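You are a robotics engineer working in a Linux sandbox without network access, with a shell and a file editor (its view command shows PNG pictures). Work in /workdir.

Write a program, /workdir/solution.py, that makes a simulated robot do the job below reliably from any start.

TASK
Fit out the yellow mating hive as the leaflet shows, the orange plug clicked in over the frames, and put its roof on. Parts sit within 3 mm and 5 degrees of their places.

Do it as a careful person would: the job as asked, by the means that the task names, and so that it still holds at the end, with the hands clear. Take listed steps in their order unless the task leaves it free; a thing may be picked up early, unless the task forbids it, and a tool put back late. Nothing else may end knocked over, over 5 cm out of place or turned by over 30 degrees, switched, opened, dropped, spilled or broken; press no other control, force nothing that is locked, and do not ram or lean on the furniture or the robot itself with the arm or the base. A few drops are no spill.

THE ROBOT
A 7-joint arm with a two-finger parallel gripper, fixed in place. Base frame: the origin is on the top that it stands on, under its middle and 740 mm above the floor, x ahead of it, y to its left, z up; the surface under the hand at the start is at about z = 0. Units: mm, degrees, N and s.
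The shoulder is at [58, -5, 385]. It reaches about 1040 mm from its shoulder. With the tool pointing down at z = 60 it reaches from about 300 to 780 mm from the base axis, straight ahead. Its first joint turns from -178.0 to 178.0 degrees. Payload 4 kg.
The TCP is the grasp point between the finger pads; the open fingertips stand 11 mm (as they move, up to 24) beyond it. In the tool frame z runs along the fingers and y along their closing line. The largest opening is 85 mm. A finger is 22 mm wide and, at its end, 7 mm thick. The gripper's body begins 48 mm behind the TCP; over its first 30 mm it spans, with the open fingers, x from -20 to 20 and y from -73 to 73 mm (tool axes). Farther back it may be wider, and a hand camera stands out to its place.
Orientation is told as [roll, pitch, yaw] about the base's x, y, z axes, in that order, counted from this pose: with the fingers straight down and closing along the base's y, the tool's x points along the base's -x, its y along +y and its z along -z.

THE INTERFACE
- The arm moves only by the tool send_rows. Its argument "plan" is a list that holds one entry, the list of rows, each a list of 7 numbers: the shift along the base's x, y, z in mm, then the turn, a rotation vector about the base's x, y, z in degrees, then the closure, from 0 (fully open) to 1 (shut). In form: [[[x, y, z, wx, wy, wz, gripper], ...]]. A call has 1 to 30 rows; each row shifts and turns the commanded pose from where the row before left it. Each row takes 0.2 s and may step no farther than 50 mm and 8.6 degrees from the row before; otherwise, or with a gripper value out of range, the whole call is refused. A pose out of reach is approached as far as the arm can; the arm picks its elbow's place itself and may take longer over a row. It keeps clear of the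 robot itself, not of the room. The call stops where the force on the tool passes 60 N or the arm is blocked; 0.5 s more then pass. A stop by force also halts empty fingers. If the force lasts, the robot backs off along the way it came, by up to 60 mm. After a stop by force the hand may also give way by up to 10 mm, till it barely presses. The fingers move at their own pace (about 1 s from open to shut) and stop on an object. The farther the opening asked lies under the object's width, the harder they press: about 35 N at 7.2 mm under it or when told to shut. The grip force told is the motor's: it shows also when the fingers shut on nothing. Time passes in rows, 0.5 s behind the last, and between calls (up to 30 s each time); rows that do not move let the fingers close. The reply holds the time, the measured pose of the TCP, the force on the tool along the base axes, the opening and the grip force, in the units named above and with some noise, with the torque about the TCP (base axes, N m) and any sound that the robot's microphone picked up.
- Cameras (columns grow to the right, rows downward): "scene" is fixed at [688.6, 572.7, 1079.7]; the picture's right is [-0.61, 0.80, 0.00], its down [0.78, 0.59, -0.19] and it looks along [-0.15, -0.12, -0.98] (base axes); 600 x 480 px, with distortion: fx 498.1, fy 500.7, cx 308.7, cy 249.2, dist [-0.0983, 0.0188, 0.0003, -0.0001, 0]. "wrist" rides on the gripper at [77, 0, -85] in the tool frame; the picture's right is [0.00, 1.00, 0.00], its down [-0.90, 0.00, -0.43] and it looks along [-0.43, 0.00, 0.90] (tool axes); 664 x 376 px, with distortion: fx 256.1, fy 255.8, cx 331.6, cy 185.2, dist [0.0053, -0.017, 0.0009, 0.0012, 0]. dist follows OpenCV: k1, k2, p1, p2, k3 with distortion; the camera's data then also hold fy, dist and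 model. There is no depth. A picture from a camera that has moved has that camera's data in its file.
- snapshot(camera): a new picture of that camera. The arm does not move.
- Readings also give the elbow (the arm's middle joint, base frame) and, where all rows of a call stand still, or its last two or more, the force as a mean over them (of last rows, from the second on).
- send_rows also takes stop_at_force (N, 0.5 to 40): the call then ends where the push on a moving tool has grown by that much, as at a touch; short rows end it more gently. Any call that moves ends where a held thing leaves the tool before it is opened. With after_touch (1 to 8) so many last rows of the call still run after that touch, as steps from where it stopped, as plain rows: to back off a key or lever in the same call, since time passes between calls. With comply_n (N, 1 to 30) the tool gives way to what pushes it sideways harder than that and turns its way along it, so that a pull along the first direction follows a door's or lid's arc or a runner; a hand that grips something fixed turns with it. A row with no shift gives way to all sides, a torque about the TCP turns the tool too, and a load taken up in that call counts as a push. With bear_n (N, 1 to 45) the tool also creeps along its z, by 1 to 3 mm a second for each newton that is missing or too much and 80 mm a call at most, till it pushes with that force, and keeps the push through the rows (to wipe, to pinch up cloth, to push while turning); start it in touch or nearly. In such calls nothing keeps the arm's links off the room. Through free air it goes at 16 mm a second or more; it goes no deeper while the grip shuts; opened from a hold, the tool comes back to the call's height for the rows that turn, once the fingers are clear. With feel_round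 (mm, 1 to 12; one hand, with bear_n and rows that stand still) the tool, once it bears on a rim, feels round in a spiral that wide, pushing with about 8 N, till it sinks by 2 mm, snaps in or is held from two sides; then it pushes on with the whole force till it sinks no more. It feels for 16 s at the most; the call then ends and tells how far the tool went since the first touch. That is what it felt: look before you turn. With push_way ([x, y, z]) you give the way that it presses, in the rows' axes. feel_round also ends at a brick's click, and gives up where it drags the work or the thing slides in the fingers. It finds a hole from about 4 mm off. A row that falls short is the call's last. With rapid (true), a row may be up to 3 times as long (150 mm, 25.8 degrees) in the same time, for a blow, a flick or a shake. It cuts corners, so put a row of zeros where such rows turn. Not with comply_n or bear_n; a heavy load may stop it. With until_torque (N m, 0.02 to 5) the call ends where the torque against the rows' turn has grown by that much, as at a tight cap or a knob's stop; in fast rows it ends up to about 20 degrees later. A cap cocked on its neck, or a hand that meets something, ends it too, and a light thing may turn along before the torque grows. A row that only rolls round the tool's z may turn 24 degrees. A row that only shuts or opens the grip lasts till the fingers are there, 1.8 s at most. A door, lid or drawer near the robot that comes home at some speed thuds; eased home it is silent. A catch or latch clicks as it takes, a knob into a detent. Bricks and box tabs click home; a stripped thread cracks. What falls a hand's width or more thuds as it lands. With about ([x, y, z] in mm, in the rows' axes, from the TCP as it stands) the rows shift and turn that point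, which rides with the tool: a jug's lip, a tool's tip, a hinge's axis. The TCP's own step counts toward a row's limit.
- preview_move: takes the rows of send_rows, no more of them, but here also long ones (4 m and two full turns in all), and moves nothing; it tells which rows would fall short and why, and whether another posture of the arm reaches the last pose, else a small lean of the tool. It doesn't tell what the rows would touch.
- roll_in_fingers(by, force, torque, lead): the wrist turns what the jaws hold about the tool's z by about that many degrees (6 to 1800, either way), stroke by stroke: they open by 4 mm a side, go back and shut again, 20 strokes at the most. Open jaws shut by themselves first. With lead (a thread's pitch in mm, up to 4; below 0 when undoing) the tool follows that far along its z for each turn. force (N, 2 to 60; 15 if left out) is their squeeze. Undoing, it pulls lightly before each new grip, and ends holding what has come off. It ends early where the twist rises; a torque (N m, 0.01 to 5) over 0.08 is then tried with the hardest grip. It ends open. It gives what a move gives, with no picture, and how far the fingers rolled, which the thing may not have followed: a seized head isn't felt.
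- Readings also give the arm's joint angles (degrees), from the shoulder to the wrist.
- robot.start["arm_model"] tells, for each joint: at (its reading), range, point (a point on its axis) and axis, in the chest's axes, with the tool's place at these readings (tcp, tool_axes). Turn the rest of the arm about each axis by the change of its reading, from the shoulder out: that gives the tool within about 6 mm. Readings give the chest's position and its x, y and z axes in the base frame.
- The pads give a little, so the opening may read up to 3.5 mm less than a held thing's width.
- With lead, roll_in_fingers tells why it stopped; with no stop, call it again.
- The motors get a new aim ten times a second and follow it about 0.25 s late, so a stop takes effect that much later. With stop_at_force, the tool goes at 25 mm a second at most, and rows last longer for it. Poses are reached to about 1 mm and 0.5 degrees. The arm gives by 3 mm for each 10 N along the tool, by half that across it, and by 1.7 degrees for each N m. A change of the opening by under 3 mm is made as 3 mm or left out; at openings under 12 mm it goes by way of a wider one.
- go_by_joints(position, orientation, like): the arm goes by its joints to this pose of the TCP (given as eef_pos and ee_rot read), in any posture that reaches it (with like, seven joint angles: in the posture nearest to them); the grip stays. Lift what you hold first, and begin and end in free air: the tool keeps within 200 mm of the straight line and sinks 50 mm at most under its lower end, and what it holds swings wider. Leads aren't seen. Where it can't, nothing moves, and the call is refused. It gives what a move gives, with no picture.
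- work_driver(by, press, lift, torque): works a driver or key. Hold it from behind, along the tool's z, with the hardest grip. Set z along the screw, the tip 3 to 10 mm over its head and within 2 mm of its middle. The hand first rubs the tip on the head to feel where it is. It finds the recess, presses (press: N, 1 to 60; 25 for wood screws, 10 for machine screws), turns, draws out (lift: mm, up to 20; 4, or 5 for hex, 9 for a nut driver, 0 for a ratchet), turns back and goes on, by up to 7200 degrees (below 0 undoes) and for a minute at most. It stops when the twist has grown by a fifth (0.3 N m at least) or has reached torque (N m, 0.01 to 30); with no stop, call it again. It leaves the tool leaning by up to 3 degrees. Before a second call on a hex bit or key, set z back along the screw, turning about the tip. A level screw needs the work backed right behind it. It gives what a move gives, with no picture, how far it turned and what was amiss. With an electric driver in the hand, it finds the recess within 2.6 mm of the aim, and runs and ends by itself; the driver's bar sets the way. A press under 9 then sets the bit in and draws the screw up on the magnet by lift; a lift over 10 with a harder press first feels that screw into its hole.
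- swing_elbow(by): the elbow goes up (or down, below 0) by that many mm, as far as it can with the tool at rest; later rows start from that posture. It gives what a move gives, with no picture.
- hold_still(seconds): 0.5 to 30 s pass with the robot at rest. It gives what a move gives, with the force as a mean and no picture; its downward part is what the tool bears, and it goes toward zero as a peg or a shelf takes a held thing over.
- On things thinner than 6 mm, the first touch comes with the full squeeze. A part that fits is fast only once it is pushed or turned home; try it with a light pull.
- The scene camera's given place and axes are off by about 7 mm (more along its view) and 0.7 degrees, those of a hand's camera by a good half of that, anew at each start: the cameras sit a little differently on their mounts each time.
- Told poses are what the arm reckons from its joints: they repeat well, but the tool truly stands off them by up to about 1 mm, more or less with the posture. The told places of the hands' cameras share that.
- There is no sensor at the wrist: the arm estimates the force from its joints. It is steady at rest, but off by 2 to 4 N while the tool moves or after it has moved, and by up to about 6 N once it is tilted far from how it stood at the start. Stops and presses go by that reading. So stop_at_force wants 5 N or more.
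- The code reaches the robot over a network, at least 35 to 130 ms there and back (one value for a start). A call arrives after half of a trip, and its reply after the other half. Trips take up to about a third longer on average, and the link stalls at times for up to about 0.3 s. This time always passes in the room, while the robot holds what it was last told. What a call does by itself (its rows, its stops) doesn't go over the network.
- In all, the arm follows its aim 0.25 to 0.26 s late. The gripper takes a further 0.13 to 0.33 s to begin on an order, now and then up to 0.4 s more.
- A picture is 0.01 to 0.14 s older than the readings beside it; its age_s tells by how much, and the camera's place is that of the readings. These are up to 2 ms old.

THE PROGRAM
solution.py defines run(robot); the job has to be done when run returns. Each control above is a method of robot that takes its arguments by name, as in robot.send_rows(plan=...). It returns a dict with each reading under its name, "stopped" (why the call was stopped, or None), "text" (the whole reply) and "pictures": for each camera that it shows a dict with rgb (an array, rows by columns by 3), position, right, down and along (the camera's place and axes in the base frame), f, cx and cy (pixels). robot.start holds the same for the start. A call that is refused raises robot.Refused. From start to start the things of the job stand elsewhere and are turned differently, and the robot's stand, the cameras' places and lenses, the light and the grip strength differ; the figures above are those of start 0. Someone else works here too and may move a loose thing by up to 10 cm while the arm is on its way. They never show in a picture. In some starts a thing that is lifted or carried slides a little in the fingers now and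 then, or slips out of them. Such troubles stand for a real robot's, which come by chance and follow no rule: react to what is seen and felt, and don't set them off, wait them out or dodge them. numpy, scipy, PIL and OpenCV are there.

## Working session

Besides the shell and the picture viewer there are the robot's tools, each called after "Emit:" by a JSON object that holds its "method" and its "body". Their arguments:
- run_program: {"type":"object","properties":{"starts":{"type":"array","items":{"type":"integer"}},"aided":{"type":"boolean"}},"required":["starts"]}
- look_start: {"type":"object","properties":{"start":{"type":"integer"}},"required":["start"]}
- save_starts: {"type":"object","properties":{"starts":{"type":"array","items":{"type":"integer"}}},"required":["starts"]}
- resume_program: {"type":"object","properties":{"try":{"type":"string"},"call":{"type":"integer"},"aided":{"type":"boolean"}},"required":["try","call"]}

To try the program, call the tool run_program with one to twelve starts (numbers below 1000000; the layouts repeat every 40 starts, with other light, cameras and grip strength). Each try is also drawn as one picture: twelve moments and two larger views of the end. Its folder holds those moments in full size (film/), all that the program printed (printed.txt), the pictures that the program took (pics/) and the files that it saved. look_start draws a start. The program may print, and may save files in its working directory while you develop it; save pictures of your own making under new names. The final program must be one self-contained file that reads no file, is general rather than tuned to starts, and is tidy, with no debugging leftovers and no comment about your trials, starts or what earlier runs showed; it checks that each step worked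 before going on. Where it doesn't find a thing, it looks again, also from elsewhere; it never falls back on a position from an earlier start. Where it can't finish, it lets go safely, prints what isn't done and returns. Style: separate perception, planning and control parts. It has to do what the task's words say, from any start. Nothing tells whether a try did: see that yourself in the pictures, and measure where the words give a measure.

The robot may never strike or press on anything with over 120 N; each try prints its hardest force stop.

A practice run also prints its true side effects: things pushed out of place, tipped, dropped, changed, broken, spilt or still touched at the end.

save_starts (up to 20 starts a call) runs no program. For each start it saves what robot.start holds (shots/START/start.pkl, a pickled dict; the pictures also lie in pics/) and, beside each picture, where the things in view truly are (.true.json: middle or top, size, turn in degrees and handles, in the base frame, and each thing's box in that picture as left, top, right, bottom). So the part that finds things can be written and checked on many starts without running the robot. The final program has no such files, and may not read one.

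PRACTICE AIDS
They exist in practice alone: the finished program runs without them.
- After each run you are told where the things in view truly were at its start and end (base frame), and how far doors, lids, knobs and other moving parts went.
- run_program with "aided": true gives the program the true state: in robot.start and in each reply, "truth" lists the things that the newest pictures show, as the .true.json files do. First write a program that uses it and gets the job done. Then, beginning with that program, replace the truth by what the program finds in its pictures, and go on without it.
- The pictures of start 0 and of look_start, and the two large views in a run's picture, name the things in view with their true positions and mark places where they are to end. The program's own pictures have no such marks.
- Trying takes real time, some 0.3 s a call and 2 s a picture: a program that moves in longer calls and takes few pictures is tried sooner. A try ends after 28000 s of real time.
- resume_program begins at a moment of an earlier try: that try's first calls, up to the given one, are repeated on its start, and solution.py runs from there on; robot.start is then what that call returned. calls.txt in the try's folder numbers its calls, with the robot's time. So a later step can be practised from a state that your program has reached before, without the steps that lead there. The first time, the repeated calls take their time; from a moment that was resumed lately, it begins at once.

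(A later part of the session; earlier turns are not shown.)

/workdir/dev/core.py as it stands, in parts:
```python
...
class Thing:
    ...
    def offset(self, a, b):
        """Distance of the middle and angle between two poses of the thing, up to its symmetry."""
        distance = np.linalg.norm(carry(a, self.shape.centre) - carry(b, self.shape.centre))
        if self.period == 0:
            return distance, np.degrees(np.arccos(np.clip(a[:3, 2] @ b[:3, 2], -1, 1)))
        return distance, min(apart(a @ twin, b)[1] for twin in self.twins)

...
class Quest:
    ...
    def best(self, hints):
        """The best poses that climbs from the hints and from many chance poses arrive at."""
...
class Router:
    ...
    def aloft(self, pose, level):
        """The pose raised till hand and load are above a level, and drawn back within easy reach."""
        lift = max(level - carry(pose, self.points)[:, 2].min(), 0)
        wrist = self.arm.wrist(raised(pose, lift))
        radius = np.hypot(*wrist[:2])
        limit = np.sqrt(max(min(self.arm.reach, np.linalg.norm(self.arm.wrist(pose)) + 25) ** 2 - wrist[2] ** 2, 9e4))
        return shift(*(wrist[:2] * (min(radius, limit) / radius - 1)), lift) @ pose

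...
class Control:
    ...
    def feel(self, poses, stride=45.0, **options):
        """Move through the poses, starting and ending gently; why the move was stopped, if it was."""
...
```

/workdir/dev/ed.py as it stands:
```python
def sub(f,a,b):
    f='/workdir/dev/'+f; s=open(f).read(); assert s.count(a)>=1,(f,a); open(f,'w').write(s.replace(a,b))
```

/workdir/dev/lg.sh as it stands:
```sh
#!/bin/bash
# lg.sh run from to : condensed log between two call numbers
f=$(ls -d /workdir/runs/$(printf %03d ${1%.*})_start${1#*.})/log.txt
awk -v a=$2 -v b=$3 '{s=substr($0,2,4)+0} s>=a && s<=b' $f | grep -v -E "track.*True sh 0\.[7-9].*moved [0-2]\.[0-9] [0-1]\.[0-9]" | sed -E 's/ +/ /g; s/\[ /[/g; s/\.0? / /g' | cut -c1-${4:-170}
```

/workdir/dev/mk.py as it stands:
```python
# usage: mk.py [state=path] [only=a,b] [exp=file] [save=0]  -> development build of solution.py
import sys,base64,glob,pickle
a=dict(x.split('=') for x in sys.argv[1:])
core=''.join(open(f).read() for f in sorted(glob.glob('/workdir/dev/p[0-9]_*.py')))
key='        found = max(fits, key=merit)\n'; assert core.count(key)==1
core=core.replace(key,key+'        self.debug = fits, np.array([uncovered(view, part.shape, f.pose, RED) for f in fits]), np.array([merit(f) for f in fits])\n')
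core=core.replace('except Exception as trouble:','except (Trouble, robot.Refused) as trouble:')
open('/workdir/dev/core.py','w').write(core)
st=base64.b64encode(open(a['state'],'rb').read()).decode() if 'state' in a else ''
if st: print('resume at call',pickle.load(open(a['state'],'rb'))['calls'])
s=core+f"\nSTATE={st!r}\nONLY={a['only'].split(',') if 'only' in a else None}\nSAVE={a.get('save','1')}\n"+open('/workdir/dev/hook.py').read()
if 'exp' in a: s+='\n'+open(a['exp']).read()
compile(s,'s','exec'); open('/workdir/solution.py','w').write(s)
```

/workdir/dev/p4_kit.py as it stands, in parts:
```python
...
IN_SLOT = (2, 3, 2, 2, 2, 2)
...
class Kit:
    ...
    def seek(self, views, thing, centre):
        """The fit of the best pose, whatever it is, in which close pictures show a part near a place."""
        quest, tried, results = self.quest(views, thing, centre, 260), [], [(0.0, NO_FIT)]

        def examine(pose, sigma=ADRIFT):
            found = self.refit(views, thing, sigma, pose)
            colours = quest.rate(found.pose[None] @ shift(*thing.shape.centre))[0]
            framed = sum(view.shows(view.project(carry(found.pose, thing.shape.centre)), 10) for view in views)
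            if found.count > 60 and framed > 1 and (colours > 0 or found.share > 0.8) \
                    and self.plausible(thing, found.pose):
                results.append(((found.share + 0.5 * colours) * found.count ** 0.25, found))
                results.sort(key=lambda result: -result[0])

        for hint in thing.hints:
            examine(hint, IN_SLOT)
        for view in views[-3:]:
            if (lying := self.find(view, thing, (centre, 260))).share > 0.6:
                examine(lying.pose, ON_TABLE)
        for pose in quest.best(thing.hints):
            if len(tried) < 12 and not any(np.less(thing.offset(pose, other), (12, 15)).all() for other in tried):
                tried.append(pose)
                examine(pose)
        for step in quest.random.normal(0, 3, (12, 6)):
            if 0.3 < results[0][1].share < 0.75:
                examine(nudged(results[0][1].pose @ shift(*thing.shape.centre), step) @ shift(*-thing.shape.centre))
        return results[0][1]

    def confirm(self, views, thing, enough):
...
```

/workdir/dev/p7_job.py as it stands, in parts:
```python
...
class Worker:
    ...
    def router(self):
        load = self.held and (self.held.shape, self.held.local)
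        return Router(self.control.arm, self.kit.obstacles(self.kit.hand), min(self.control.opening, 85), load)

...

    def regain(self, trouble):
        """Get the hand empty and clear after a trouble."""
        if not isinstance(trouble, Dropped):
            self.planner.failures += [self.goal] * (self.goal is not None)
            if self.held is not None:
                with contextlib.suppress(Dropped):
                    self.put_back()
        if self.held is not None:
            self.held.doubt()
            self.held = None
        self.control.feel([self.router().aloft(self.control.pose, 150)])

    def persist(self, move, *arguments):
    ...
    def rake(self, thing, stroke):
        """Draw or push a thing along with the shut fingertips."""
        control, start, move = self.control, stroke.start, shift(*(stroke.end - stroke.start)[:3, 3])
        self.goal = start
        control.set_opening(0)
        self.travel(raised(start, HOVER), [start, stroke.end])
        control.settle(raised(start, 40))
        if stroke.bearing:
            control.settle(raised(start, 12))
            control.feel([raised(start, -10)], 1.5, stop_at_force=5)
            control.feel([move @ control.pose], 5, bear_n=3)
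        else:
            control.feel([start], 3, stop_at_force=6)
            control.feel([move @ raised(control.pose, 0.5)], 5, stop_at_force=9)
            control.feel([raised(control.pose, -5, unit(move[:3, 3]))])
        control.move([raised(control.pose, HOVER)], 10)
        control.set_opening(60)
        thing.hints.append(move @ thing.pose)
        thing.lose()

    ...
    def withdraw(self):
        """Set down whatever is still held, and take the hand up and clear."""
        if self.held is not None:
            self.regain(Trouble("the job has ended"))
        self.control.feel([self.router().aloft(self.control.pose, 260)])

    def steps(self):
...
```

```bash
cd /workdir/dev; cat > e.py <<'EOF'
from ed import sub
sub('p7_job.py','''    def regain(self, trouble):
''','''    def rise(self, level):
        """Take the hand up, whatever may still come off the fingers on the way."""
        for _ in range(3):
            with contextlib.suppress(Dropped):
                self.control.feel([self.router().aloft(self.control.pose, level)])
                return

    def regain(self, trouble):
''')
sub('p7_job.py','''        self.control.feel([self.router().aloft(self.control.pose, 150)])
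''','''        self.rise(150)
''')
sub('p7_job.py','''        self.control.feel([self.router().aloft(self.control.pose, 260)])
''','''        self.rise(260)
''')
sub('p7_job.py','''            control.feel([move @ control.pose], 5, bear_n=3)
''','''            control.feel([move @ control.pose], 5, bear_n=3)
            control.aim = control.pose
''')
EOF
python e.py; export OMP_NUM_THREADS=1; ./lg.sh 51.214 118 175 190
```

```text
[123 176s] gauge feeder True pick 0 sh 0.83 dpart [-0.4 0 -0.1 0 0.1 -0.1] in hive [78.2 0.2 97.2 0.1 0 180 ] TRUE[-0.4 0.6 -0.2] 
[123 176s] track hive W True sh 0.69 n 254 moved 0.5 0.2 TRUE[-0 -0.6 -0.9] 
[127 181s] PRACTICE DROP feeder in hive [77.7 -0.1 142.1] width 0.0
[127 181s] TROUBLE practice drop
[127 181s] > doubt feeder
[130 182s] > hunt feeder
[130 182s] > examine 
[133 185s] track rack W None sh 0.00 n 0 moved 0 0 
[133 185s] track leaflet W None sh 0.00 n 0 moved 0 0 TRUE[-15.4 -16.3 1.1] 
[133 185s] track plug W None sh 0.00 n 0 moved 0 0 TRUE[1.2 1 0.2] 
[133 185s] track plug rest W None sh 0.00 n 0 moved 0 0 
[137 197s] track crown board W None sh 0.00 n 0 moved 0 0 TRUE[1.7 -0.8 0.1] 
[137 197s] track leaflet W None sh 0.00 n 0 moved 0 0 TRUE[-15.4 -16.3 1.1] 
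[137 197s] track plug W None sh 0.00 n 0 moved 0 0 TRUE[1.2 1 0.2] 
[137 197s] track plug rest W None sh 0.00 n 0 moved 0 0 
[140 203s] track crown board W None sh 0.00 n 0 moved 0 0 TRUE[1.7 -0.8 0.1] 
[140 203s] track rack W None sh 0.00 n 0 moved 0 0 
[140 203s] seek feeder sh 0.77 n 331 at [764.5 -52.2 62.6] up [-0.01, -0.01, -1.0] TRUE[0.5 -1.8 -5.6] (2.6s)
[140 203s] plan feeder cost 2 w12 gc0.8 tw0 open 30/24 way [0 0 1.] tilt 15->15 entry 116 
[140 203s] > pinch feeder
[145 217s] track feeder W True sh 0.56 n 168 moved 0.6 179.8 TRUE[0.5 -1.2 -5.7] 
[147 218s] plan feeder None 
[147 218s] stage feeder None 
[147 218s] plan feeder None 
[147 218s] stage feeder None 
[147 218s] plan feeder None 
[147 218s] stage feeder None 
[147 218s] plan feeder None 
[147 218s] stage feeder None 
[147 218s] > free feeder
[147 218s] clear_away feeder None (2.2s)
[147 218s] rake (array([747.1, -42.8, 131.9]), array([686.4, -7.9, 131.9])) 
[148 226s] set_opening width 0 F [-0.1, -0.6, -1.3] 
[157 235s] ! send_rows {'stop_at_force': 5} stopped in row 15: touch [] F [-1.1, -1.7, -0.4] z 125.6
[158 242s] feel off [-1 -0.2 -14.8 -0.1 -0.1 0 ] slack 99 
[159 244s] feel off [-1.6 0.5 -15.4 0.1 -0 0 ] slack 93 
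[160 245s] TROUBLE the arm did not get through ()
[163 247s] plan feeder None 
[163 247s] stage feeder None 
[163 247s] plan feeder None 
[163 247s] stage feeder None 
[163 247s] plan feeder None 
[163 247s] stage feeder None 
[163 247s] plan feeder None 
[163 247s] stage feeder None 
[163 247s] > free feeder
[163 247s] clear_away feeder None (2.3s)
[163 247s] rake (array([747.1, -42.8, 131.9]), array([686.4, -7.9, 131.9])) 
[164 253s] set_opening width 0 F [0.4, -0.4, 0.0] 
[171 261s] ! send_rows {'stop_at_force': 5} stopped in row 10: touch [] F [1.0, -1.4, -0.7] z 132.2
[172 267s] feel off [-0 -0.8 -19.5 0 0 -0.1] slack 100 
[173 269s] feel off [-0.2 0.7 -19 0.1 -0 0.1] slack 93 
[174 269s] TROUBLE the arm did not get through ()
```

```bash
cd /workdir/dev; cat rf3.py; cat drops.py
```

```text
from rf1 import *
n=sys.argv[1]; calls=list(map(int,sys.argv[3:])); w,views=multi(n,calls); k=w.kit; t=thing_of(k,sys.argv[2]); t.local=None
for h in t.hints:
    f=k.refit(views,t,IN_SLOT,h); print('hint',carry(h,t.shape.centre),'->',carry(f.pose,t.shape.centre),'%.2f %d'%f[:2])
centre=carry(t.hints[-1],t.shape.centre)[:2]; f=k.seek(views,t,centre); print(carry(f.pose,t.shape.centre),f.pose[2,:3],f[:2])
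s=k.refit(views,t,SEATED,t.hints[1]); print('seated',s[:2]); q=k.quest(views,t,centre,260)
print([q.rate(p[None]@shift(*t.shape.centre)) for p in (f.pose,s.pose)],[k.plausible(t,p) for p in (f.pose,s.pose)])
save([crop(v,draw(v,[(t.shape,p)],k.bodies(),s=2),carry(p,t.shape.centre),100,2) for p in (f.pose,s.pose) for v in views],len(views))
# practice: let go of each part once, somewhere on its way
DROP=dict(names=None,low=5,high=26,seed=0,times=1)
_send,_lift=Control.send,Worker.lift
_D=dict(left=None,done=collections.Counter(),rng=None)
def _lift2(self,thing,plan):
    if _D['rng'] is None: _D['rng']=np.random.default_rng([DROP['seed'],int(abs(self.kit.hive.pose[0,3]))])
    want=(DROP['names'] is None or thing.name in DROP['names']) and _D['done'][thing.name]<DROP['times'] and not thing.astray
    _D['left']=int(_D['rng'].integers(DROP['low'],DROP['high'])) if want else None
    _lift(self,thing,plan)
def _send2(self,steps,**k):
    w=_S['w']
    if w.held is None or _D['left'] is None or k or not np.any(steps): return _send(self,steps,**k)
    if _D['left']>=len(steps): _D['left']-=len(steps); return _send(self,steps,**k)
    n=_D['left']; _D['left']=None; _D['done'][w.held.name]+=1; wide=float(np.clip(1-(w.plan.grip.width+9)/85,0,1))
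    rows=[[float(x) for x in s]+[self.closure if i<n-1 else wide] for i,s in enumerate(steps[:n+2])]
    self.note(self.robot.send_rows(plan=[rows])); self.note(self.robot.send_rows(plan=[[[0]*6+[wide]]*3])); self.note(self.robot.send_rows(plan=[[[0]*6+[self.closure]]])); self.aim=self.pose
    _log('PRACTICE DROP',w.held.name,'in hive',carry(inverse(w.kit.hive.pose),w.held.centre),'width',self.opening,show=True)
    if self.opening<max(w.plan.grip.width-5,1): raise Dropped('practice drop')
    raise Dropped('practice drop (still held?)')
Control.send,Worker.lift=_send2,_lift2
```

```bash
cd /workdir/dev; export OMP_NUM_THREADS=1; python mk.py >/dev/null; python rf3.py 51.214 feeder 133 137 140
```

```text
hint [262.82 178.71  45.5 ] -> [262.82 178.71  45.5 ] 0.00 0
hint [763.9  -55.2   56.73] -> [764.3  -53.78  57.09] 0.82 100
hint [762.67 -54.15 143.15] -> [762.43 -54.15 145.33] 0.30 523
[764.3  -53.78  57.09] [0. 0. 1.] (np.float64(0.8179105538245995), np.float64(100.0))
seated (np.float64(0.826819074824199), np.float64(100.0))
[array([0.39]), array([0.38])] [True, True]
```

View /workdir/view/a.png

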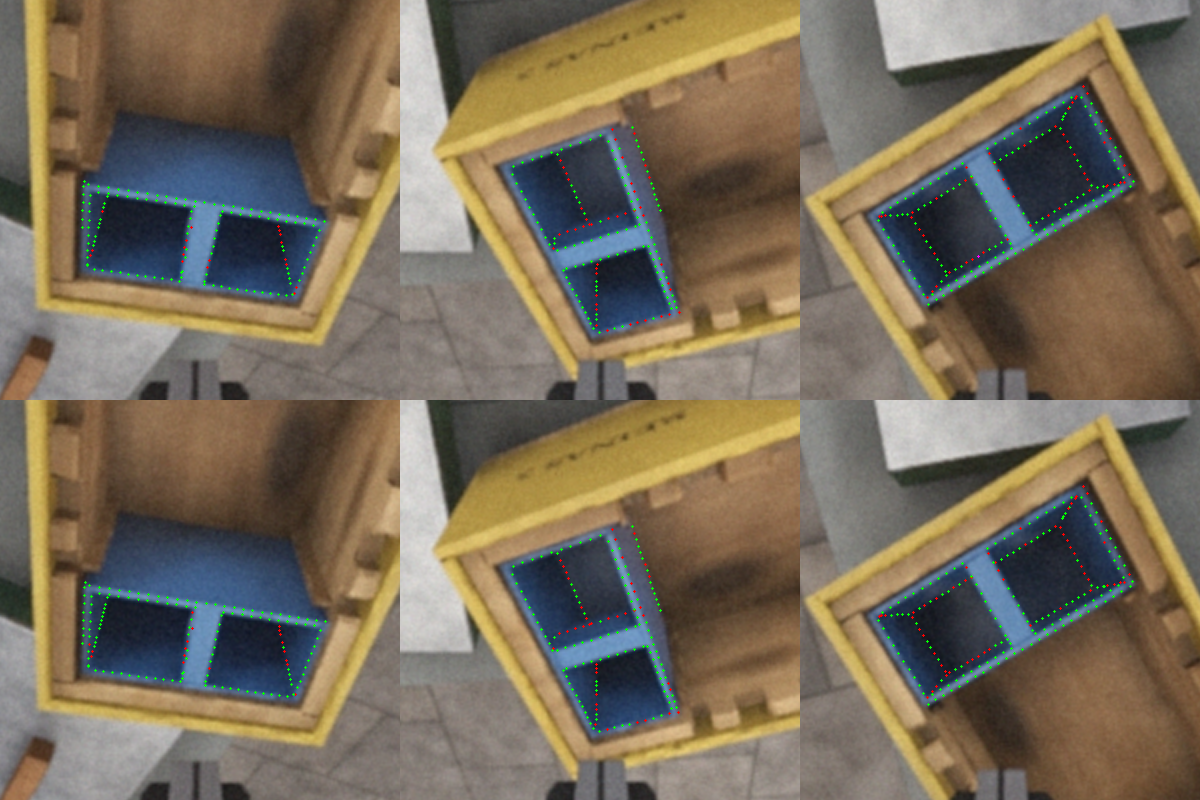

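```bash
cd /workdir/dev; cat p2_models.py | sed -n 130,294p
```

```text
    return Shape(boxes)


HIVE = hive_shape()
SHADOW = Shape([(-105, 105, -58, 58, FLOOR, NOTCH - 3, HOLE)])  # where it is too dark to see once parts hang there

# Frames and the excluder have their origin in the middle of the top bar's upper face.
FRAME = Shape([(-7, 7, -67, 67, -10, 0, PINE), (-5, 5, -54, 54, -86, -80, PINE), (-2, 2, -48, 48, -80, -10, COMB)]
              + both_sides(1, -5, 5, 48, 54, -80, -10, PINE))
EXCLUDER = Shape([(-4, 4, -67, 67, -10, 0, WHITE), (-2, 2, -57, 57, -94.5, -88, WHITE)]
                 + both_sides(1, -2, 2, 50, 57, -88, -10, WHITE) + [(-1, 1, -50, 50, -88, -10, MESH)])

# The rack's origin is between its second and third slot.
RACK_FRAMES = [shift(x, 0, 94) for x in (-60, -20, 20, 60)]
RACK_EXCLUDER = shift(98, 0, 102.5)
RACK = Shape([(-80, 152, -50, 50, 0, 8, BROWN)]
             + [(x + s * gap, x + s * (gap + 4.5), -30, 30, 8, 30, BROWN) for s in (-1, 1)
                for x, gap in ((-60, 6), (-20, 6), (20, 6), (60, 6), (98, 3), (133, 2.5))])

# The gate's origin is at the foot of its back; its lug points to -y.
GATE = Shape([(-25, 25, -3, 0, 7, 80, RED), (-13, 13, -19, -3, 62, 80, RED)]
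             + both_sides(0, 15.5, 25, -3, 0, 0, 7, RED) + both_sides(0, 3.5, 8.5, -3, 0, 0, 7, RED))
FEEDER = Shape([(-22, 22, -53, 53, 0, 3, BLUE), (-22, 22, -6, 6, 76, 90, BLUE)]
               + both_sides(0, 22, 25, -56, 56, 0, 90, BLUE) + both_sides(1, -22, 22, 53, 56, 0, 90, BLUE))

# The plug's origin is under its head.
PLUG = Shape(rods=[(0, 0, 13.8, 0.1, 15.8, ORANGE), (0, 0, 9.3, -5.8, 0.1, ORANGE),
                   (0, 0, 5.3, -16, -5.8, WAX), (0, 0, 3.9, -19, -16, WAX)])
REST = Shape(rods=[(0, 0, 23, 0, 24, BROWN), (0, 0, 10.5, 23, 24.05, HOLE)])
BOARD = Shape([(-114, 114, -67, 67, 0, 6, PLY), (-6, 6, -37.7, 37.7, 6, 24, BROWN)],
              [(HOLE_X, 0, 10.3, 5, 6.05, HOLE)])
ROOF = Shape([(-130.1, 130.1, -83.1, 83.1, 38.5, 40, TIN), (-44.8, 44.8, -8.9, 8.9, 40, 62, BROWN)]
             + both_sides(0, 124, 130, -83, 83, 0, 38.5, GREEN) + both_sides(1, -124, 124, 77, 83, 0, 38.5, GREEN))

# The leaflet leans back from its foot; nothing is sought in the space under it.
LEAFLET = Shape([(-210, 210, 0, 3, 10, 307, PAPER), (-200, 200, 1, 3, 0, 10, ROBOT)])
LEAFLET_LEAN = turn(x=-31.3)
UNDER_LEAFLET = Shape([(-215, 215, 15, 200, 0, 25, ROBOT)])

# The robot's own foot, plate, column and pole, in the base frame, and the wall behind the bench.
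STAND = Shape([(-93, 123, -143, 215, 62, 103, ROBOT)], [(0, 0, 115, 0, 62, ROBOT), (60, 0, 50, 103, 430, ROBOT)])
POLE = Shape(rods=[(-60, 165, 30, 103, 1200, ROBOT)])
WALL = Shape([(100, 1500, -300, -110, 0, 1500, ROBOT)])


def fingertip(width):
    """How far the fingertips stand beyond the TCP at this opening."""
    return np.sqrt(57.5 ** 2 - (width / 2 - 5.7) ** 2) - 33.0


@functools.lru_cache(None)
def finger_shape(width):
    y, z = width / 2, fingertip(width)
    boxes = []
    for box in ((-11, 11, y, y + 7.8, z - 10, z), (-11, 11, y, y + 9.5, z - 20, z - 10),
                (-11, 11, y, y + 12, z - 30, z - 20), (-12, 12, y, y + 16, z - 38, z - 30),
                (-14, 14, y, y + 31, z - 58, z - 38), (-19.5, 19.5, y - 2, y + 14, z - 58, z - 39)):
        boxes += both_sides(1, *box, ROBOT)
    return Shape(boxes)


@functools.lru_cache(None)
def knuckle_shape(width):
    span, z = max(width / 2 + 31, 48), fingertip(width) - 58
    return Shape([(-20, 20, -span, span, -62, z, ROBOT), (-20, 20, -max(span, 64), max(span, 64), -100, -62, ROBOT)])


@functools.lru_cache(None)
def palm_shape(width):
    fittings = [(36, 70, -6, 6, -128, -94, ROBOT), (64, 101, -15, 15, -121, -80, ROBOT),
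                (-64, -36, -18, 18, -128, -82, ROBOT), (38, 80, -47, 47, -172, -138, ROBOT)]
    return Shape(knuckle_shape(width).boxes + fittings, [(0, 0, 39, -140, -78, ROBOT), (0, 0, 47, -200, -140, ROBOT)])


# A place to pinch across a thing's "x", "y" or "z". The hand may slide sideways, tilt about the closing line,
# and come twisted about the thing's z, so that the closing fingers turn the thing.
Handle = collections.namedtuple("Handle", "point closing width slides tilts twists",
                                defaults=[(0,), range(-70, 71, 5), (0,)])
ALL_ROUND = range(0, 360, 15)


class Thing:
    """A rigid body whose pose is known in the base frame, or relative to the thing that carries it.

    `marks` are the materials by which it is spotted, `rests` the ways in which it can lie on the table,
    `period` is the turn about its z that leaves it the same, and `handles` tell where it is best pinched.
    The `spares` are handles by which it can be got out of an awkward place.
    """

    def __init__(self, name, shape, marks=(), rests=(np.eye(4),), period=360, handles=(), spares=()):
        self.name, self.shape, self.marks, self.period = name, shape, marks, period
        self.handles, self.spares = tuple(handles), tuple(spares)
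        self.rests = [shift(z=-carry(rest, shape.skin(6))[:, 2].min()) @ rest for rest in rests]
        self.twins = [np.eye(4)] + [turn(z=180)] * (period < 360)
        self.attitudes = np.array([rest @ twin for rest in self.rests
                                   for twin in self.twins[:1 if abs(rest[2, 2]) > 0.999 else 2]])
        self.carrier, self.local = None, None
        self.seat = None  # its slot in its carrier
        self.sure = False  # whether a close picture has shown it where it is
        self.last = None  # where it was before it was lost
        self.astray = False  # whether it may lie anyhow, after it has been lost
        self.hints = []  # poses near which it may have come to lie

    @property
    def known(self):
        return self.local is not None and (self.carrier is None or self.carrier.known)

    @property
    def pose(self):
        return self.local if self.carrier is None else self.carrier.pose @ self.local

    @pose.setter
    def pose(self, pose):
        self.local, self.last = pose if self.carrier is None else inverse(self.carrier.pose) @ pose, None

    @property
    def centre(self):
        return carry(self.pose, self.shape.centre)

    def ride(self, carrier, seat=None):
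        pose = self.pose
        self.carrier, self.seat = carrier, seat
        self.pose = pose

    def rides(self, other):
        return self.carrier is not None and (self.carrier is other or self.carrier.rides(other))

    def swap(self, other):
        """Change places with a thing that looks the same."""
        self.__dict__, other.__dict__ = dict(vars(other), name=self.name), dict(vars(self), name=other.name)

    def lose(self):
        self.hints, self.astray = self.hints + [self.pose], True
        self.last, self.carrier, self.local, self.seat, self.sure = self.pose, None, None, None, False

    def doubt(self):
        """Note that the thing is not where it was thought to be; one that was not on the table may be anywhere."""
        self.sure = False
        if self.known and (self.carrier is not None or self.levelled(self.pose) is None):
            self.lose()

    def squared(self, pose):
        """A round thing's pose, named so that its y lies level, across the line from the robot if it stands upright."""
        across = np.cross(UP, pose[:3, 2] if abs(pose[2, 2]) < 0.97 else pose[:3, 3])
        return pose if self.period else pose @ turn(z=heading(across @ pose[:3, :3]) - 90)

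    def offset(self, a, b):
        """Distance of the middle and angle between two poses of the thing, up to its symmetry."""
        distance = np.linalg.norm(carry(a, self.shape.centre) - carry(b, self.shape.centre))
        if self.period == 0:
            return distance, np.degrees(np.arccos(np.clip(a[:3, 2] @ b[:3, 2], -1, 1)))
        return distance, min(apart(a @ twin, b)[1] for twin in self.twins)

    def levelled(self, pose):
        """The nearest pose in which the thing rests on the table, or None if this one is far from any."""
        middle = carry(pose, self.shape.centre)
        for rest, twin in itertools.product(self.rests, self.twins):
            up, height = (rest @ twin)[2, :3], carry(rest, self.shape.centre)[2]
            if self.period == 0:
                up = np.r_[unit(pose[2, :2]) * np.hypot(*up[:2]), up[2]]
            tilt = np.degrees(np.cross(pose[:3, :3] @ up, UP))
            if up @ pose[2, :3] > 0.998 and abs(middle[2] - height) < 3:
                return nudged(pose @ shift(*self.shape.centre), np.r_[0, 0, height - middle[2], tilt]) @ shift(
                    *-self.shape.centre)
        return None
```

```bash
cd /workdir/dev; cat > e.py <<'EOF'
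from ed import sub
sub('p4_kit.py','''            examine(hint, IN_SLOT)
''','''            examine(hint, IN_SLOT)
        hinted = [found for _, found in results[:-1]]
''')
sub('p4_kit.py','''        return results[0][1]
''','''        best = results[0][1]
        rivals = [found for found in hinted if thing.offset(found.pose, best.pose)[0] < 10]
        return max([best] + rivals, key=lambda found: found.share)
''')
EOF
python e.py; ./lg.sh 51.215 108 215 170 | grep -v -E "None sh|plan feeder None|stage feeder None" | head -90
```

```text
[108 154s] set_opening width 12.1 F [-1.6, -2.5, 2.3] 
[109 156s] > insert feeder
[111 158s] ! send_rows {} ['heard: thud'] F [-0.6, -0.4, 1.5] z 233.2
[113 162s] PRACTICE DROP feeder in hive [138.5 102.4 183.4] width 0.0
[113 162s] TROUBLE practice drop
[113 162s] > doubt feeder
[116 164s] > hunt feeder
[116 164s] > examine 
[119 166s] track hive W True sh 0.63 n 278 moved 0.8 0.2 TRUE[0.3 0.9 0.3] 
[119 166s] track rack W True sh 0.55 n 66 moved 3.7 0.2 
[119 166s] track leaflet W True sh 0.82 n 30 moved 5.4 2.1 TRUE[-1.4 -16.2 1.1] 
[119 166s] track plug W True sh 0.72 n 68 moved 3.4 3.6 TRUE[0.7 1.4 0.2] 
[122 171s] track crown board W True sh 0.54 n 96 moved 1.8 0.1 TRUE[0.4 0.7 0.1] 
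[122 171s] track roof W True sh 0.65 n 49 moved 0.2 1.1 TRUE[5.5 1.2 -0 ] 
[122 171s] track leaflet W True sh 0.91 n 103 moved 6 3 TRUE[1 -10.7 1.1] 
[122 171s] track plug W True sh 0.71 n 63 moved 0.6 3.6 TRUE[0.1 1.2 0.2] 
[125 176s] track leaflet W True sh 0.92 n 68 moved 11.6 1.1 TRUE[-4.4 -21 1.1] 
[125 176s] seek feeder sh 0.87 n 441 at [375.1 258.9 26.7] up [-1.0, -0.02, -0.04] TRUE[-0.1 0.1 -1.7] (4.8s)
[125 176s] > free feeder
[125 176s] clear_away feeder None (2.2s)
[125 176s] rake (array([416.3, 187.4, 49.2]), array([396.3, 222.1, 49.2])) 
[126 188s] set_opening width 0 F [0.2, -0.8, -0.6] 
[138 207s] > hunt feeder
[138 207s] > examine 
[141 210s] track plug W True sh 0.64 n 70 moved 0.3 0 TRUE[0 1.5 0.2] 
[145 215s] track leaflet W True sh 0.95 n 110 moved 8.3 1.8 TRUE[-1.7 -12.8 1.1] 
[148 219s] seek feeder sh 0.81 n 544 at [371.7 279.8 25.1] up [1.0, 0.0, -0.0] TRUE[0.3 1.2 -0.1] (5.0s)
[148 219s] > free feeder
[148 219s] clear_away feeder None (2.3s)
[148 219s] rake None 
[148 219s] > shunt feeder
[148 219s] shunt 20.2 [-13 15.2 0 0 0 0 ] at [45 -71.5 111.5] (27.6s)
[148 219s] > pinch hive
[163 272s] set_opening width 5.9 F [0.4, -0.2, 1.9] 
[164 273s] feel off [-3.3 2.1 -0.5 0.2 0.2 0.3] slack 71 
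[167 275s] feel off [-2.4 1.1 0.6 0.1 0.1 0.3] slack 71 
[171 280s] > inspect hive
[174 283s] find hive W sh 0.76 n 478 [516.1 457.8 57 ] 
[176 285s] track leaflet S True sh 0.97 n 229 moved 8.4 1.7 TRUE[-4.2 -20.9 1.1] 
[176 285s] > hunt feeder
[176 285s] > examine 
[179 289s] track hive W True sh 0.67 n 436 moved 0.7 0.2 TRUE[0.4 0.2 0.4] 
[179 289s] track leaflet W True sh 0.95 n 124 moved 3.9 0.8 TRUE[-2.5 -17.4 1.1] 
[182 293s] track rack W True sh 0.67 n 30 moved 1.1 0.5 
[182 293s] track leaflet W True sh 0.96 n 135 moved 9.4 2.2 TRUE[0.9 -8.6 1.1] 
[185 298s] track leaflet W True sh 0.93 n 83 moved 15.6 3.2 TRUE[-3.7 -23.5 1.1] 
[185 298s] seek feeder sh 0.86 n 544 at [371.6 280.1 24.5] up [-1.0, -0.01, -0.02] TRUE[0.4 0.9 0.5] (5.5s)
[185 298s] > free feeder
[185 298s] clear_away feeder None (2.2s)
[185 298s] rake (array([455.5, 296.5, 27.1]), array([416.8, 286.1, 27.1])) 
[186 310s] set_opening width 0 F [0.3, -1.9, -1.8] 
[198 329s] > hunt feeder
[198 329s] > examine 
[202 334s] track leaflet W True sh 0.96 n 129 moved 9.8 1.9 TRUE[-1.4 -14 1.1] 
[202 334s] track plug W True sh 0.67 n 51 moved 0.9 3.4 TRUE[0.2 -0.3 0.2] 
[206 340s] track crown board W True sh 0.91 n 63 moved 7.6 0.1 TRUE[-5.5 1.2 -0 ] 
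[206 340s] track leaflet W True sh 0.89 n 90 moved 6.6 1.3 TRUE[-3.5 -20.2 1.1] 
[206 340s] track plug W True sh 0.73 n 59 moved 0.8 3.1 TRUE[0.7 0.4 0.2] 
[211 354s] track plug rest W True sh 0.56 n 52 moved 0.1 0 TRUE[-0 -0.1 -0 ] 
[211 354s] seek feeder sh 0.86 n 465 at [339.7 274.4 24.8] up [-1.0, -0.0, 0.0] TRUE[0.3 0.6 0.2] (5.7s)
[211 354s] > free feeder
[211 354s] clear_away feeder None (2.4s)
[211 354s] rake None 
[211 354s] > shunt feeder
[211 354s] shunt 20.2 [15.4 3.2 0.5 0 -0 -0.5] at [0 -71.5 111.5] (25.1s)
[211 354s] > pinch hive
```

```bash
cd /workdir/dev; ls ../runs/051_start215 | head -30; ./lg.sh 51.215 212 999 150 | grep -E "rake|shunt|seek|clear_away|Stopped|TROUBLE|END" | head -50; sed -n 262,456p p5_planning.py
```

```text
calls.txt
film
film.png
log.txt
pics
printed.txt
s_114.pkl
s_end.pkl
s_feeder.pkl
s_gate.pkl
s_survey.pkl
solution.py
v002.pkl
v005.pkl
v008.pkl
v011.pkl
v013.pkl
v015.pkl
v019.pkl
v025.pkl
v037.pkl
v046.pkl
v049.pkl
v055.pkl
v072.pkl
v078.pkl
v085.pkl
v089.pkl
v091.pkl
v095.pkl
[246 430s] seek feeder sh 0.87 n 558 at [339.6 274.2 26.7] up [1.0, 0.01, -0.0] TRUE[0.4 0.8 -1.7] (5.8s)
[246 430s] clear_away feeder None (2.2s)
[246 430s] rake (array([264.7, 289.5, 50.8]), array([303.4, 279.1, 50.8])) 
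[270 473s] seek feeder sh 0.86 n 543 at [376.2 270.9 25.4] up [1.0, -0.04, -0.01] TRUE[-1.2 1.1 -0.4] (5.7s)
[270 473s] clear_away feeder None (2.2s)
[270 473s] rake None 
[270 473s] > shunt feeder
[270 473s] shunt 20.2 [12.9 -6.9 0.8 0.1 0 -0.9] at [0 -71.5 111.5] (23.3s)
[307 553s] seek feeder sh 0.82 n 534 at [375.2 271 25.3] up [-1.0, -0.0, 0.01] TRUE[-0.2 1 -0.3] (6.4s)
[307 553s] clear_away feeder None (2.3s)
[307 553s] rake (array([453.3, 250.1, 25.7]), array([414.7, 260.4, 25.7])) 
[330 596s] seek feeder sh 0.75 n 477 at [345.2 276 25.5] up [1.0, -0.01, -0.01] TRUE[-0.2 1 -0.5] (6.0s)
[330 596s] clear_away feeder None (2.2s)
[330 596s] rake None 
[330 596s] > shunt feeder
[330 596s] shunt 20.2 [-13.1 7.4 1.6 0.1 0 -0.5] at [0 -71.5 111.5] (30.3s)
[365 670s] seek feeder sh 0.83 n 549 at [345.2 275.7 26.3] up [1.0, -0.0, -0.01] TRUE[-0.2 1.3 -1.3] (6.5s)
[365 670s] clear_away feeder None (2.3s)
[365 670s] rake None 
[365 670s] > shunt feeder
[365 670s] shunt 20.2 [1.3 18.5 1.8 0.2 0.1 -0.3] at [0 -71.5 111.5] (35.5s)
[397 740s] seek feeder sh 0.82 n 538 at [345.3 275.5 26 ] up [1.0, -0.01, -0.01] TRUE[-0.3 1.5 -1 ] (6.1s)
[397 740s] clear_away feeder None (2.3s)
[397 740s] rake (array([359.6, 344.3, 50.6]), array([289.6, 223.1, 50.6])) (1.6s)
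[422 790s] seek feeder sh 0.91 n 518 at [308.2 159.6 25.2] up [-1.0, 0.0, -0.0] TRUE[-0.2 1.4 -0.2] (6.8s)
[422 790s] clear_away feeder None (2.3s)
[422 790s] rake (array([233.1, 106 , 51.5]), array([303.8, 176.7, 51.5])) (1.8s)
[447 840s] seek feeder sh 0.89 n 480 at [369.3 189.2 26 ] up [1.0, -0.01, -0.02] TRUE[0.7 0.8 -1 ] (7.3s)
[447 840s] clear_away feeder None (2.5s)
[447 840s] rake (array([313.2, 120.4, 51.5]), array([343.2, 172.3, 51.5])) (2.0s)
[471 886s] seek feeder sh 0.91 n 540 at [397.3 232 25.1] up [1.0, 0.0, -0.02] TRUE[0.7 1 -0.1] (7.5s)
[471 886s] clear_away feeder None (2.3s)
[471 886s] rake (array([475.1, 275.4, 28 ]), array([440.4, 255.4, 28 ])) 
[495 932s] seek feeder sh 0.88 n 483 at [364.2 220.6 25.4] up [1.0, -0.01, 0.0] TRUE[0.8 0.4 -0.4] (6.9s)
[495 932s] clear_away feeder None (2.3s)
[495 932s] rake (array([280.3, 220.6, 27.3]), array([320.3, 220.6, 27.3])) 
[521 984s] seek feeder sh 0.89 n 523 at [396.6 218.4 25.7] up [-1.0, 0.01, -0.0] TRUE[0.4 0.6 -0.7] (8.0s)
[521 984s] clear_away feeder None (2.4s)
[521 984s] rake (array([481.6, 197.4, 27.3]), array([443 , 207.8, 27.3])) 
[546 1030s] seek feeder sh 0.81 n 473 at [367.2 224.7 25.5] up [1.0, 0.02, 0.0] TRUE[0.8 0.3 -0.5] (7.9s)
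[546 1030s] clear_away feeder None (2.5s)
[546 1030s] rake None 
[546 1030s] > shunt feeder
[546 1030s] shunt 20.3 [-3.6 0.4 2.1 0.3 0.1 11.6] at [0 -71.5 111.5] (99.7s)
[577 1103s] seek feeder sh 0.89 n 528 at [367.3 224.8 26.1] up [1.0, 0.01, 0.01] TRUE[0.7 0.2 -1.1] (8.1s)
[577 1103s] clear_away feeder None (2.6s)
[577 1103s] rake (array([290.5, 245.4, 25.7]), array([329.1, 235 , 25.7])) (1.8s)
[601 1155s] seek feeder sh 0.91 n 517 at [399.6 221 24.9] up [1.0, -0.0, -0.0] TRUE[0.4 1 0.1] (8.8s)
[601 1155s] clear_away feeder None (2.6s)
[601 1155s] rake (array([476.6, 241.6, 25.7]), array([418.6, 226.1, 25.7])) 
        self.cost, self.hold = np.inf, -self.PAD[touching, 2].min(initial=0)
        if touching.sum() > 3:  # small pads and a shallow hold are poor
            self.cost = 7 / np.sqrt(touching.sum()) + max(14 - self.hold, 0) / 7 + abs(twist) / 8
        self.before = turned_about(self.tool, self.pinch, z=twist)
        self.lever = shape.centre - self.pinch

    def poorness(self, *poses):
        """A cost for small pads and for the torque of the thing's weight about the closing line in these poses."""
        return self.cost + max(abs(np.cross(self.lever, pose[2, :3]) @ self.tool[:3, 1]) for pose in poses) / 15

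    def suits(self, rest):
        """Whether the hand comes from above, and clears the table, while the thing rests on it in this pose."""
        tool = rest @ self.tool
        return tool[2, 2] < -0.3 and hand_clearance(tool, self.width + 5, []) >= 0.8


@functools.lru_cache(None)
def grips_at(shape, handle, levels):
    """All grips on a handle in which the hand touches the shape with its pads alone.

    Each of the `levels` is the row of a resting pose that gives heights over the table; it adds the depth of
    grip at which the fingertips just clear the table then.
    """
    grips, aside = [], shift(z=1000)
    frame = shift(*handle.point) @ {"x": turn(z=90), "y": turn(), "z": turn(x=90)}[handle.closing] @ TOOL_DOWN
    fingers = finger_shape(round(handle.width + 5)).skin(40) - (0, 0, fingertip(handle.width))
    for slide, tilt, side in itertools.product(handle.slides, handle.tilts, (0, 180)):
        line_up = frame @ shift(x=slide) @ turn(y=tilt) @ turn(z=side)
        deepest = [(1.6 - (fingers @ row[:3]).min() - row[3]) / row[2] for row in levels @ line_up if row[2] < -0.3]
        for bite in {12, 8, 5, 2, -1, -4} | {round(bite, 1) for bite in deepest if -7 < bite < 8}:
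            tip = line_up @ shift(z=bite)
            grip = Grip(shape, tip, handle.width, 0)
            if grip.cost < np.inf and hand_clearance(aside @ grip.tool, grip.width + 4, [(shape, aside)], 2.0) > 1.2:
                grips += [Grip(shape, tip, handle.width, twist) if twist else grip for twist in handle.twists]
    return grips


def grips_of(thing, handles, hold=0):
    """The grips on these handles in which the thing reaches at least `hold` mm up the pads."""
    levels = tuple(tuple(rest[2]) for rest in thing.attitudes)
    return [grip for handle in handles for grip in grips_at(thing.shape, handle, levels) if grip.hold >= hold]


class Choice:
    """Grips for one end of a move; `rate` gives a grip's cost there, which is endless if it cannot be used."""

    def __init__(self, grips, pose, rate):
        self.grips, self.rate = sorted(grips, key=lambda grip: grip.poorness(pose)), functools.lru_cache(None)(rate)

    def spread(self, rest):
        """For each turn of the hand the best usable grip that suits a rest, as {grip: cost}."""
        found = {}
        for grip in self.grips:
            kind = tuple(np.round(grip.before[:3, :3], 2).flat)
            if kind not in found and grip.suits(rest) and self.rate(grip) < np.inf:
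                found[kind] = grip
        return {grip: grip.cost + self.rate(grip) for grip in found.values()}


HOVER = 70.0
SLANTS = [carry(turn(z=yaw), (1, 0, 1)) for yaw in range(0, 360, 45)]

# A held thing is brought to `entry` mm over its place, and measured again `low` mm over it.
# `local` is the pose in the frame of the thing that takes it, if that is not the table.
Place = collections.namedtuple("Place", "pose entry low cost local", defaults=[30.0, 8.0, 0.0, None])
# The hand comes and goes with this opening along `way`, a vector that rises by 1.
Room = collections.namedtuple("Room", "cost opening way")
Plan = collections.namedtuple("Plan", "cost grip start place taking leaving onward")
# The shut fingertips go from one tool pose to another, bearing on a thing or pushing it.
Stroke = collections.namedtuple("Stroke", "start end bearing cost", defaults=[20.0])


class Planner:
    """Chooses how to take a thing so that it can be brought to one of several places."""

    def __init__(self, kinematics, kit):
        self.arm, self.kit = kinematics, kit
        self.failures = []  # tool poses that have given trouble

    def setbacks(self, tool):
        """How often there has been trouble near a tool pose."""
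        return sum(within(tool, other, 30, 17) for other in self.failures)

    @staticmethod
    def lifts(thing, start, bodies):
        """The ways, as (cost, way), along which a thing can be lifted from where it is."""
        skin, own = carry(start, thing.shape.skin(6)), start[:3, 2] / max(start[2, 2], 0.1)
        ways = [(0.0, own)] * int(0.9 < start[2, 2] < 0.999) + [(0.0, UP)] + [(1.5, way) for way in SLANTS]
        enough = min(clearance(skin + UP, bodies, 1.0), 1.0) - 1.5
        free = [(cost, way) for cost, way in ways
                if all(clearance(skin + height * way, bodies, 1.0) > enough for height in (6, 15, 30, 50, HOVER))]
        return free or ways[:1]

    def room(self, tool, width, margins, bodies, own, ways=((0.0, UP),)):
        """The best room for the hand to come to a tool pose round the body `own`, or to leave it."""
        best, shut, failures = Room(np.inf, None, UP), hand_clearance(tool, width, bodies), self.setbacks(tool)
        for margin in margins if shut >= 0.8 and failures < 3 else ():
            opening = min(width + 2 * margin, 85)
            least = min(shut, hand_clearance(tool, opening, bodies))
            for cost, way in ways if least >= 0.8 else ():
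                stroke = (raised(tool, height, way) for height in (0, 12, 30, 50, HOVER))
                if all(hand_clearance(pose, opening, bodies + [own], 1.0) >= 0.8 for pose in stroke):
                    cost += 2 / least + 1.5 / margin + 3 * failures
                    best = Room(cost, opening, way) if cost < best.cost else best
                    break
            if least > 5 and best.opening:
                break
        return best

    def taking(self, thing, start, grip, bodies, ways):
        """The room for picking a thing up; a twisted grip also needs room for the thing to turn."""
        for share in (0.5, 1.0) if grip.twist else ():
            turned = start @ turned_about(np.eye(4), grip.pinch, z=share * grip.twist)
            if clearance(carry(turned, thing.shape.skin(15)), bodies, 4.0, table=False) < 3:
                return Room(np.inf, None, UP)
        margins = (30, 20) if grip.twist else (9, 6, 4, 2.5)
        return self.room(start @ grip.before, grip.width, margins, bodies, (thing.shape, start), ways)

    def leaving(self, thing, place, grip, bodies):
        return self.room(place.pose @ grip.tool, grip.width, (6, 4, 2.5), bodies, (thing.shape, place.pose))

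    def ease(self, tools, height):
        """A cost for how near the limits of reach a vertical stroke above each tool pose lies."""
        slack = np.minimum(self.arm.slack(tools), self.arm.slack(raised(tools, height)))
        cost = 6 / (np.abs(slack) + 6) + 0.8 * (1 + tools[..., 2, 2])
        return np.where((slack < 0) | (tools[..., 2, 2] > -0.3), np.inf, cost)

    def following(self, poses, router):
        """The postures from which the arm can follow these tool poses, clear of all things."""
        paths, sound = self.arm.follow(self.arm.postures(poses[0]), poses)
        return np.array([path[0] for path in paths[sound] if router.arm_room(path) > 0]).reshape(-1, 7)

    def stroke(self, tool, top, router):
        """The postures in which the arm can go down to a tool pose, and up again."""
        return self.following(through([top, tool, top]), router)

    def carrying(self, thing, grip, pick, way, place, bodies):
        """A cost for the arm's postures from the pick to the place, and the way if it needs no change of posture."""
        router = Router(self.arm, bodies, grip.width, (thing.shape, inverse(grip.tool)))
        put, hover = place.pose @ grip.tool, raised(pick, HOVER, way)
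        postures = self.stroke(pick, hover, router)
        if not len(postures) or not len(self.stroke(put, raised(put, place.entry), router)):
            return np.inf, []
        route = router.route(postures, hover, raised(put, place.entry), [put])
        return (2.5, []) if route is None else (min(route[0] / 4, 2.0), sum(route[1], []) + [put])

    def plan(self, thing, start, places, grips):
        """The best plan to bring a thing from a pose to one of the places with one of the grips, or None."""
        bodies = self.kit.obstacles(thing)
        costs = np.array([self.ease(place.pose @ np.array([grip.tool for grip in grips]), place.entry) + place.cost
                          for place in places])
        costs += self.ease(start @ np.array([grip.before for grip in grips]), HOVER)
        costs += [grip.poorness(start, places[0].pose) for grip in grips]
        ways, rooms, plans = self.lifts(thing, start, bodies), {}, []
        for index, number in zip(*np.unravel_index(np.argsort(costs, axis=None), costs.shape)):
            cost, grip, place = costs[index, number], grips[number], places[index]
            best = min((plan.cost for plan in plans), default=np.inf)
            if cost + 1.0 >= best or len(plans) > 12:
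                break
            taking = rooms[number] = rooms.get(number) or self.taking(thing, start, grip, bodies, ways)
            if cost + taking.cost < best:
                leaving = self.leaving(thing, place, grip, bodies)
                cost += taking.cost + leaving.cost
                if cost < best:
                    strain, onward = self.carrying(thing, grip, start @ grip.before, taking.way, place, bodies)
                    if strain < np.inf:
                        plans.append(Plan(cost + strain, grip, start, place, taking, leaving, onward))
        return min(plans, key=lambda plan: plan.cost, default=None)

    def takers(self, thing, handles, hold=0):
        """The choice of grips for picking a thing up."""
        start, bodies = thing.pose, self.kit.obstacles(thing)
        ways = self.lifts(thing, start, bodies)

        def rate(grip):
            tool = start @ grip.before
            if self.ease(tool, HOVER) < np.inf and (room := self.taking(thing, start, grip, bodies, ways)).opening:
                if len(self.stroke(tool, raised(tool, HOVER, room.way), Router(self.arm, bodies, grip.width))):
                    return self.ease(tool, HOVER) + room.cost
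            return np.inf
        return Choice(grips_of(thing, handles, hold), start, rate)

    def givers(self, fitting, hold=0):
        """The choice of grips for putting a part in its seat."""
        thing, bodies, (places, grips) = fitting.thing, self.kit.obstacles(fitting.thing), self.seats(fitting, hold)

        def rate(grip):
            eases = [self.ease(place.pose @ grip.tool, place.entry) + place.cost for place in places]
            costs = (eases[i] + self.leaving(thing, places[i], grip, bodies).cost
                     for i in np.argsort(eases)[:6] if eases[i] < np.inf)
            return next((cost for cost in costs if cost < np.inf), np.inf)
        return Choice([grip for grip in grips if not grip.twist], places[0].pose, rate)

    def lodgings(self, thing, rests, choices, gap):
        """Poses on the table, `gap` clear of all else, with grips of each choice in easy reach, and those grips."""
```

```bash
cd /workdir/runs; for d in 0[2-5]*_start*; do f=$d/log.txt; [ -f $f ] || continue; n=$(grep -c "" $f); s=$(grep -A1 -E "TROUBLE (it slipped|the .* is no longer)" $f | grep -oE "> doubt .*" | sed 's/> doubt //' | tr '\n' ',' ); g=$(grep -c "> pinch" $f); [ $g -ge 8 ] && echo "${d/_start/.}:$s"; done | tr '\n' ' ' | fold -w 200
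```

```text
020.3:frame 2, 020.38: 020.8: 023.12: 023.38: 024.13:gate,gate,gate, 024.20:gate,plug, 025.13:feeder,excluder,excluder, 026.44:gate, 026.45:frame 4, 026.46: 026.49: 026.54: 026.55:excluder, 026.56: 02
6.57:excluder,plug,plug, 026.71: 026.73: 027.40: 027.43:crown board, 027.47: 027.48:frame 2,crown board, 027.50:feeder,feeder,feeder, 027.51: 027.52: 027.58: 027.59: 027.61: 027.62: 027.63: 032.53:gat
e, 032.60: 032.64:feeder, 032.65: 032.66: 032.67:crown board,crown board, 032.68:gate, 032.69:gate, 032.70: 032.72: 032.74:frame 3, 032.75: 034.77: 034.78: 034.79: 034.80: 034.81:frame 2,roof, 034.82:
feeder, 034.83: 034.84:frame 2, 034.85: 034.86: 034.87:feeder, 041.200:frame 1,frame 1, 041.201:excluder, 041.202: 041.203: 041.204: 041.205:roof, 041.206: 041.207: 041.209: 041.210:roof, 041.211: 041
.99: 051.212: 051.213:gate,feeder,roof, 051.215: 051.217:gate,frame 1, 051.218: 051.219: 051.220: 
```

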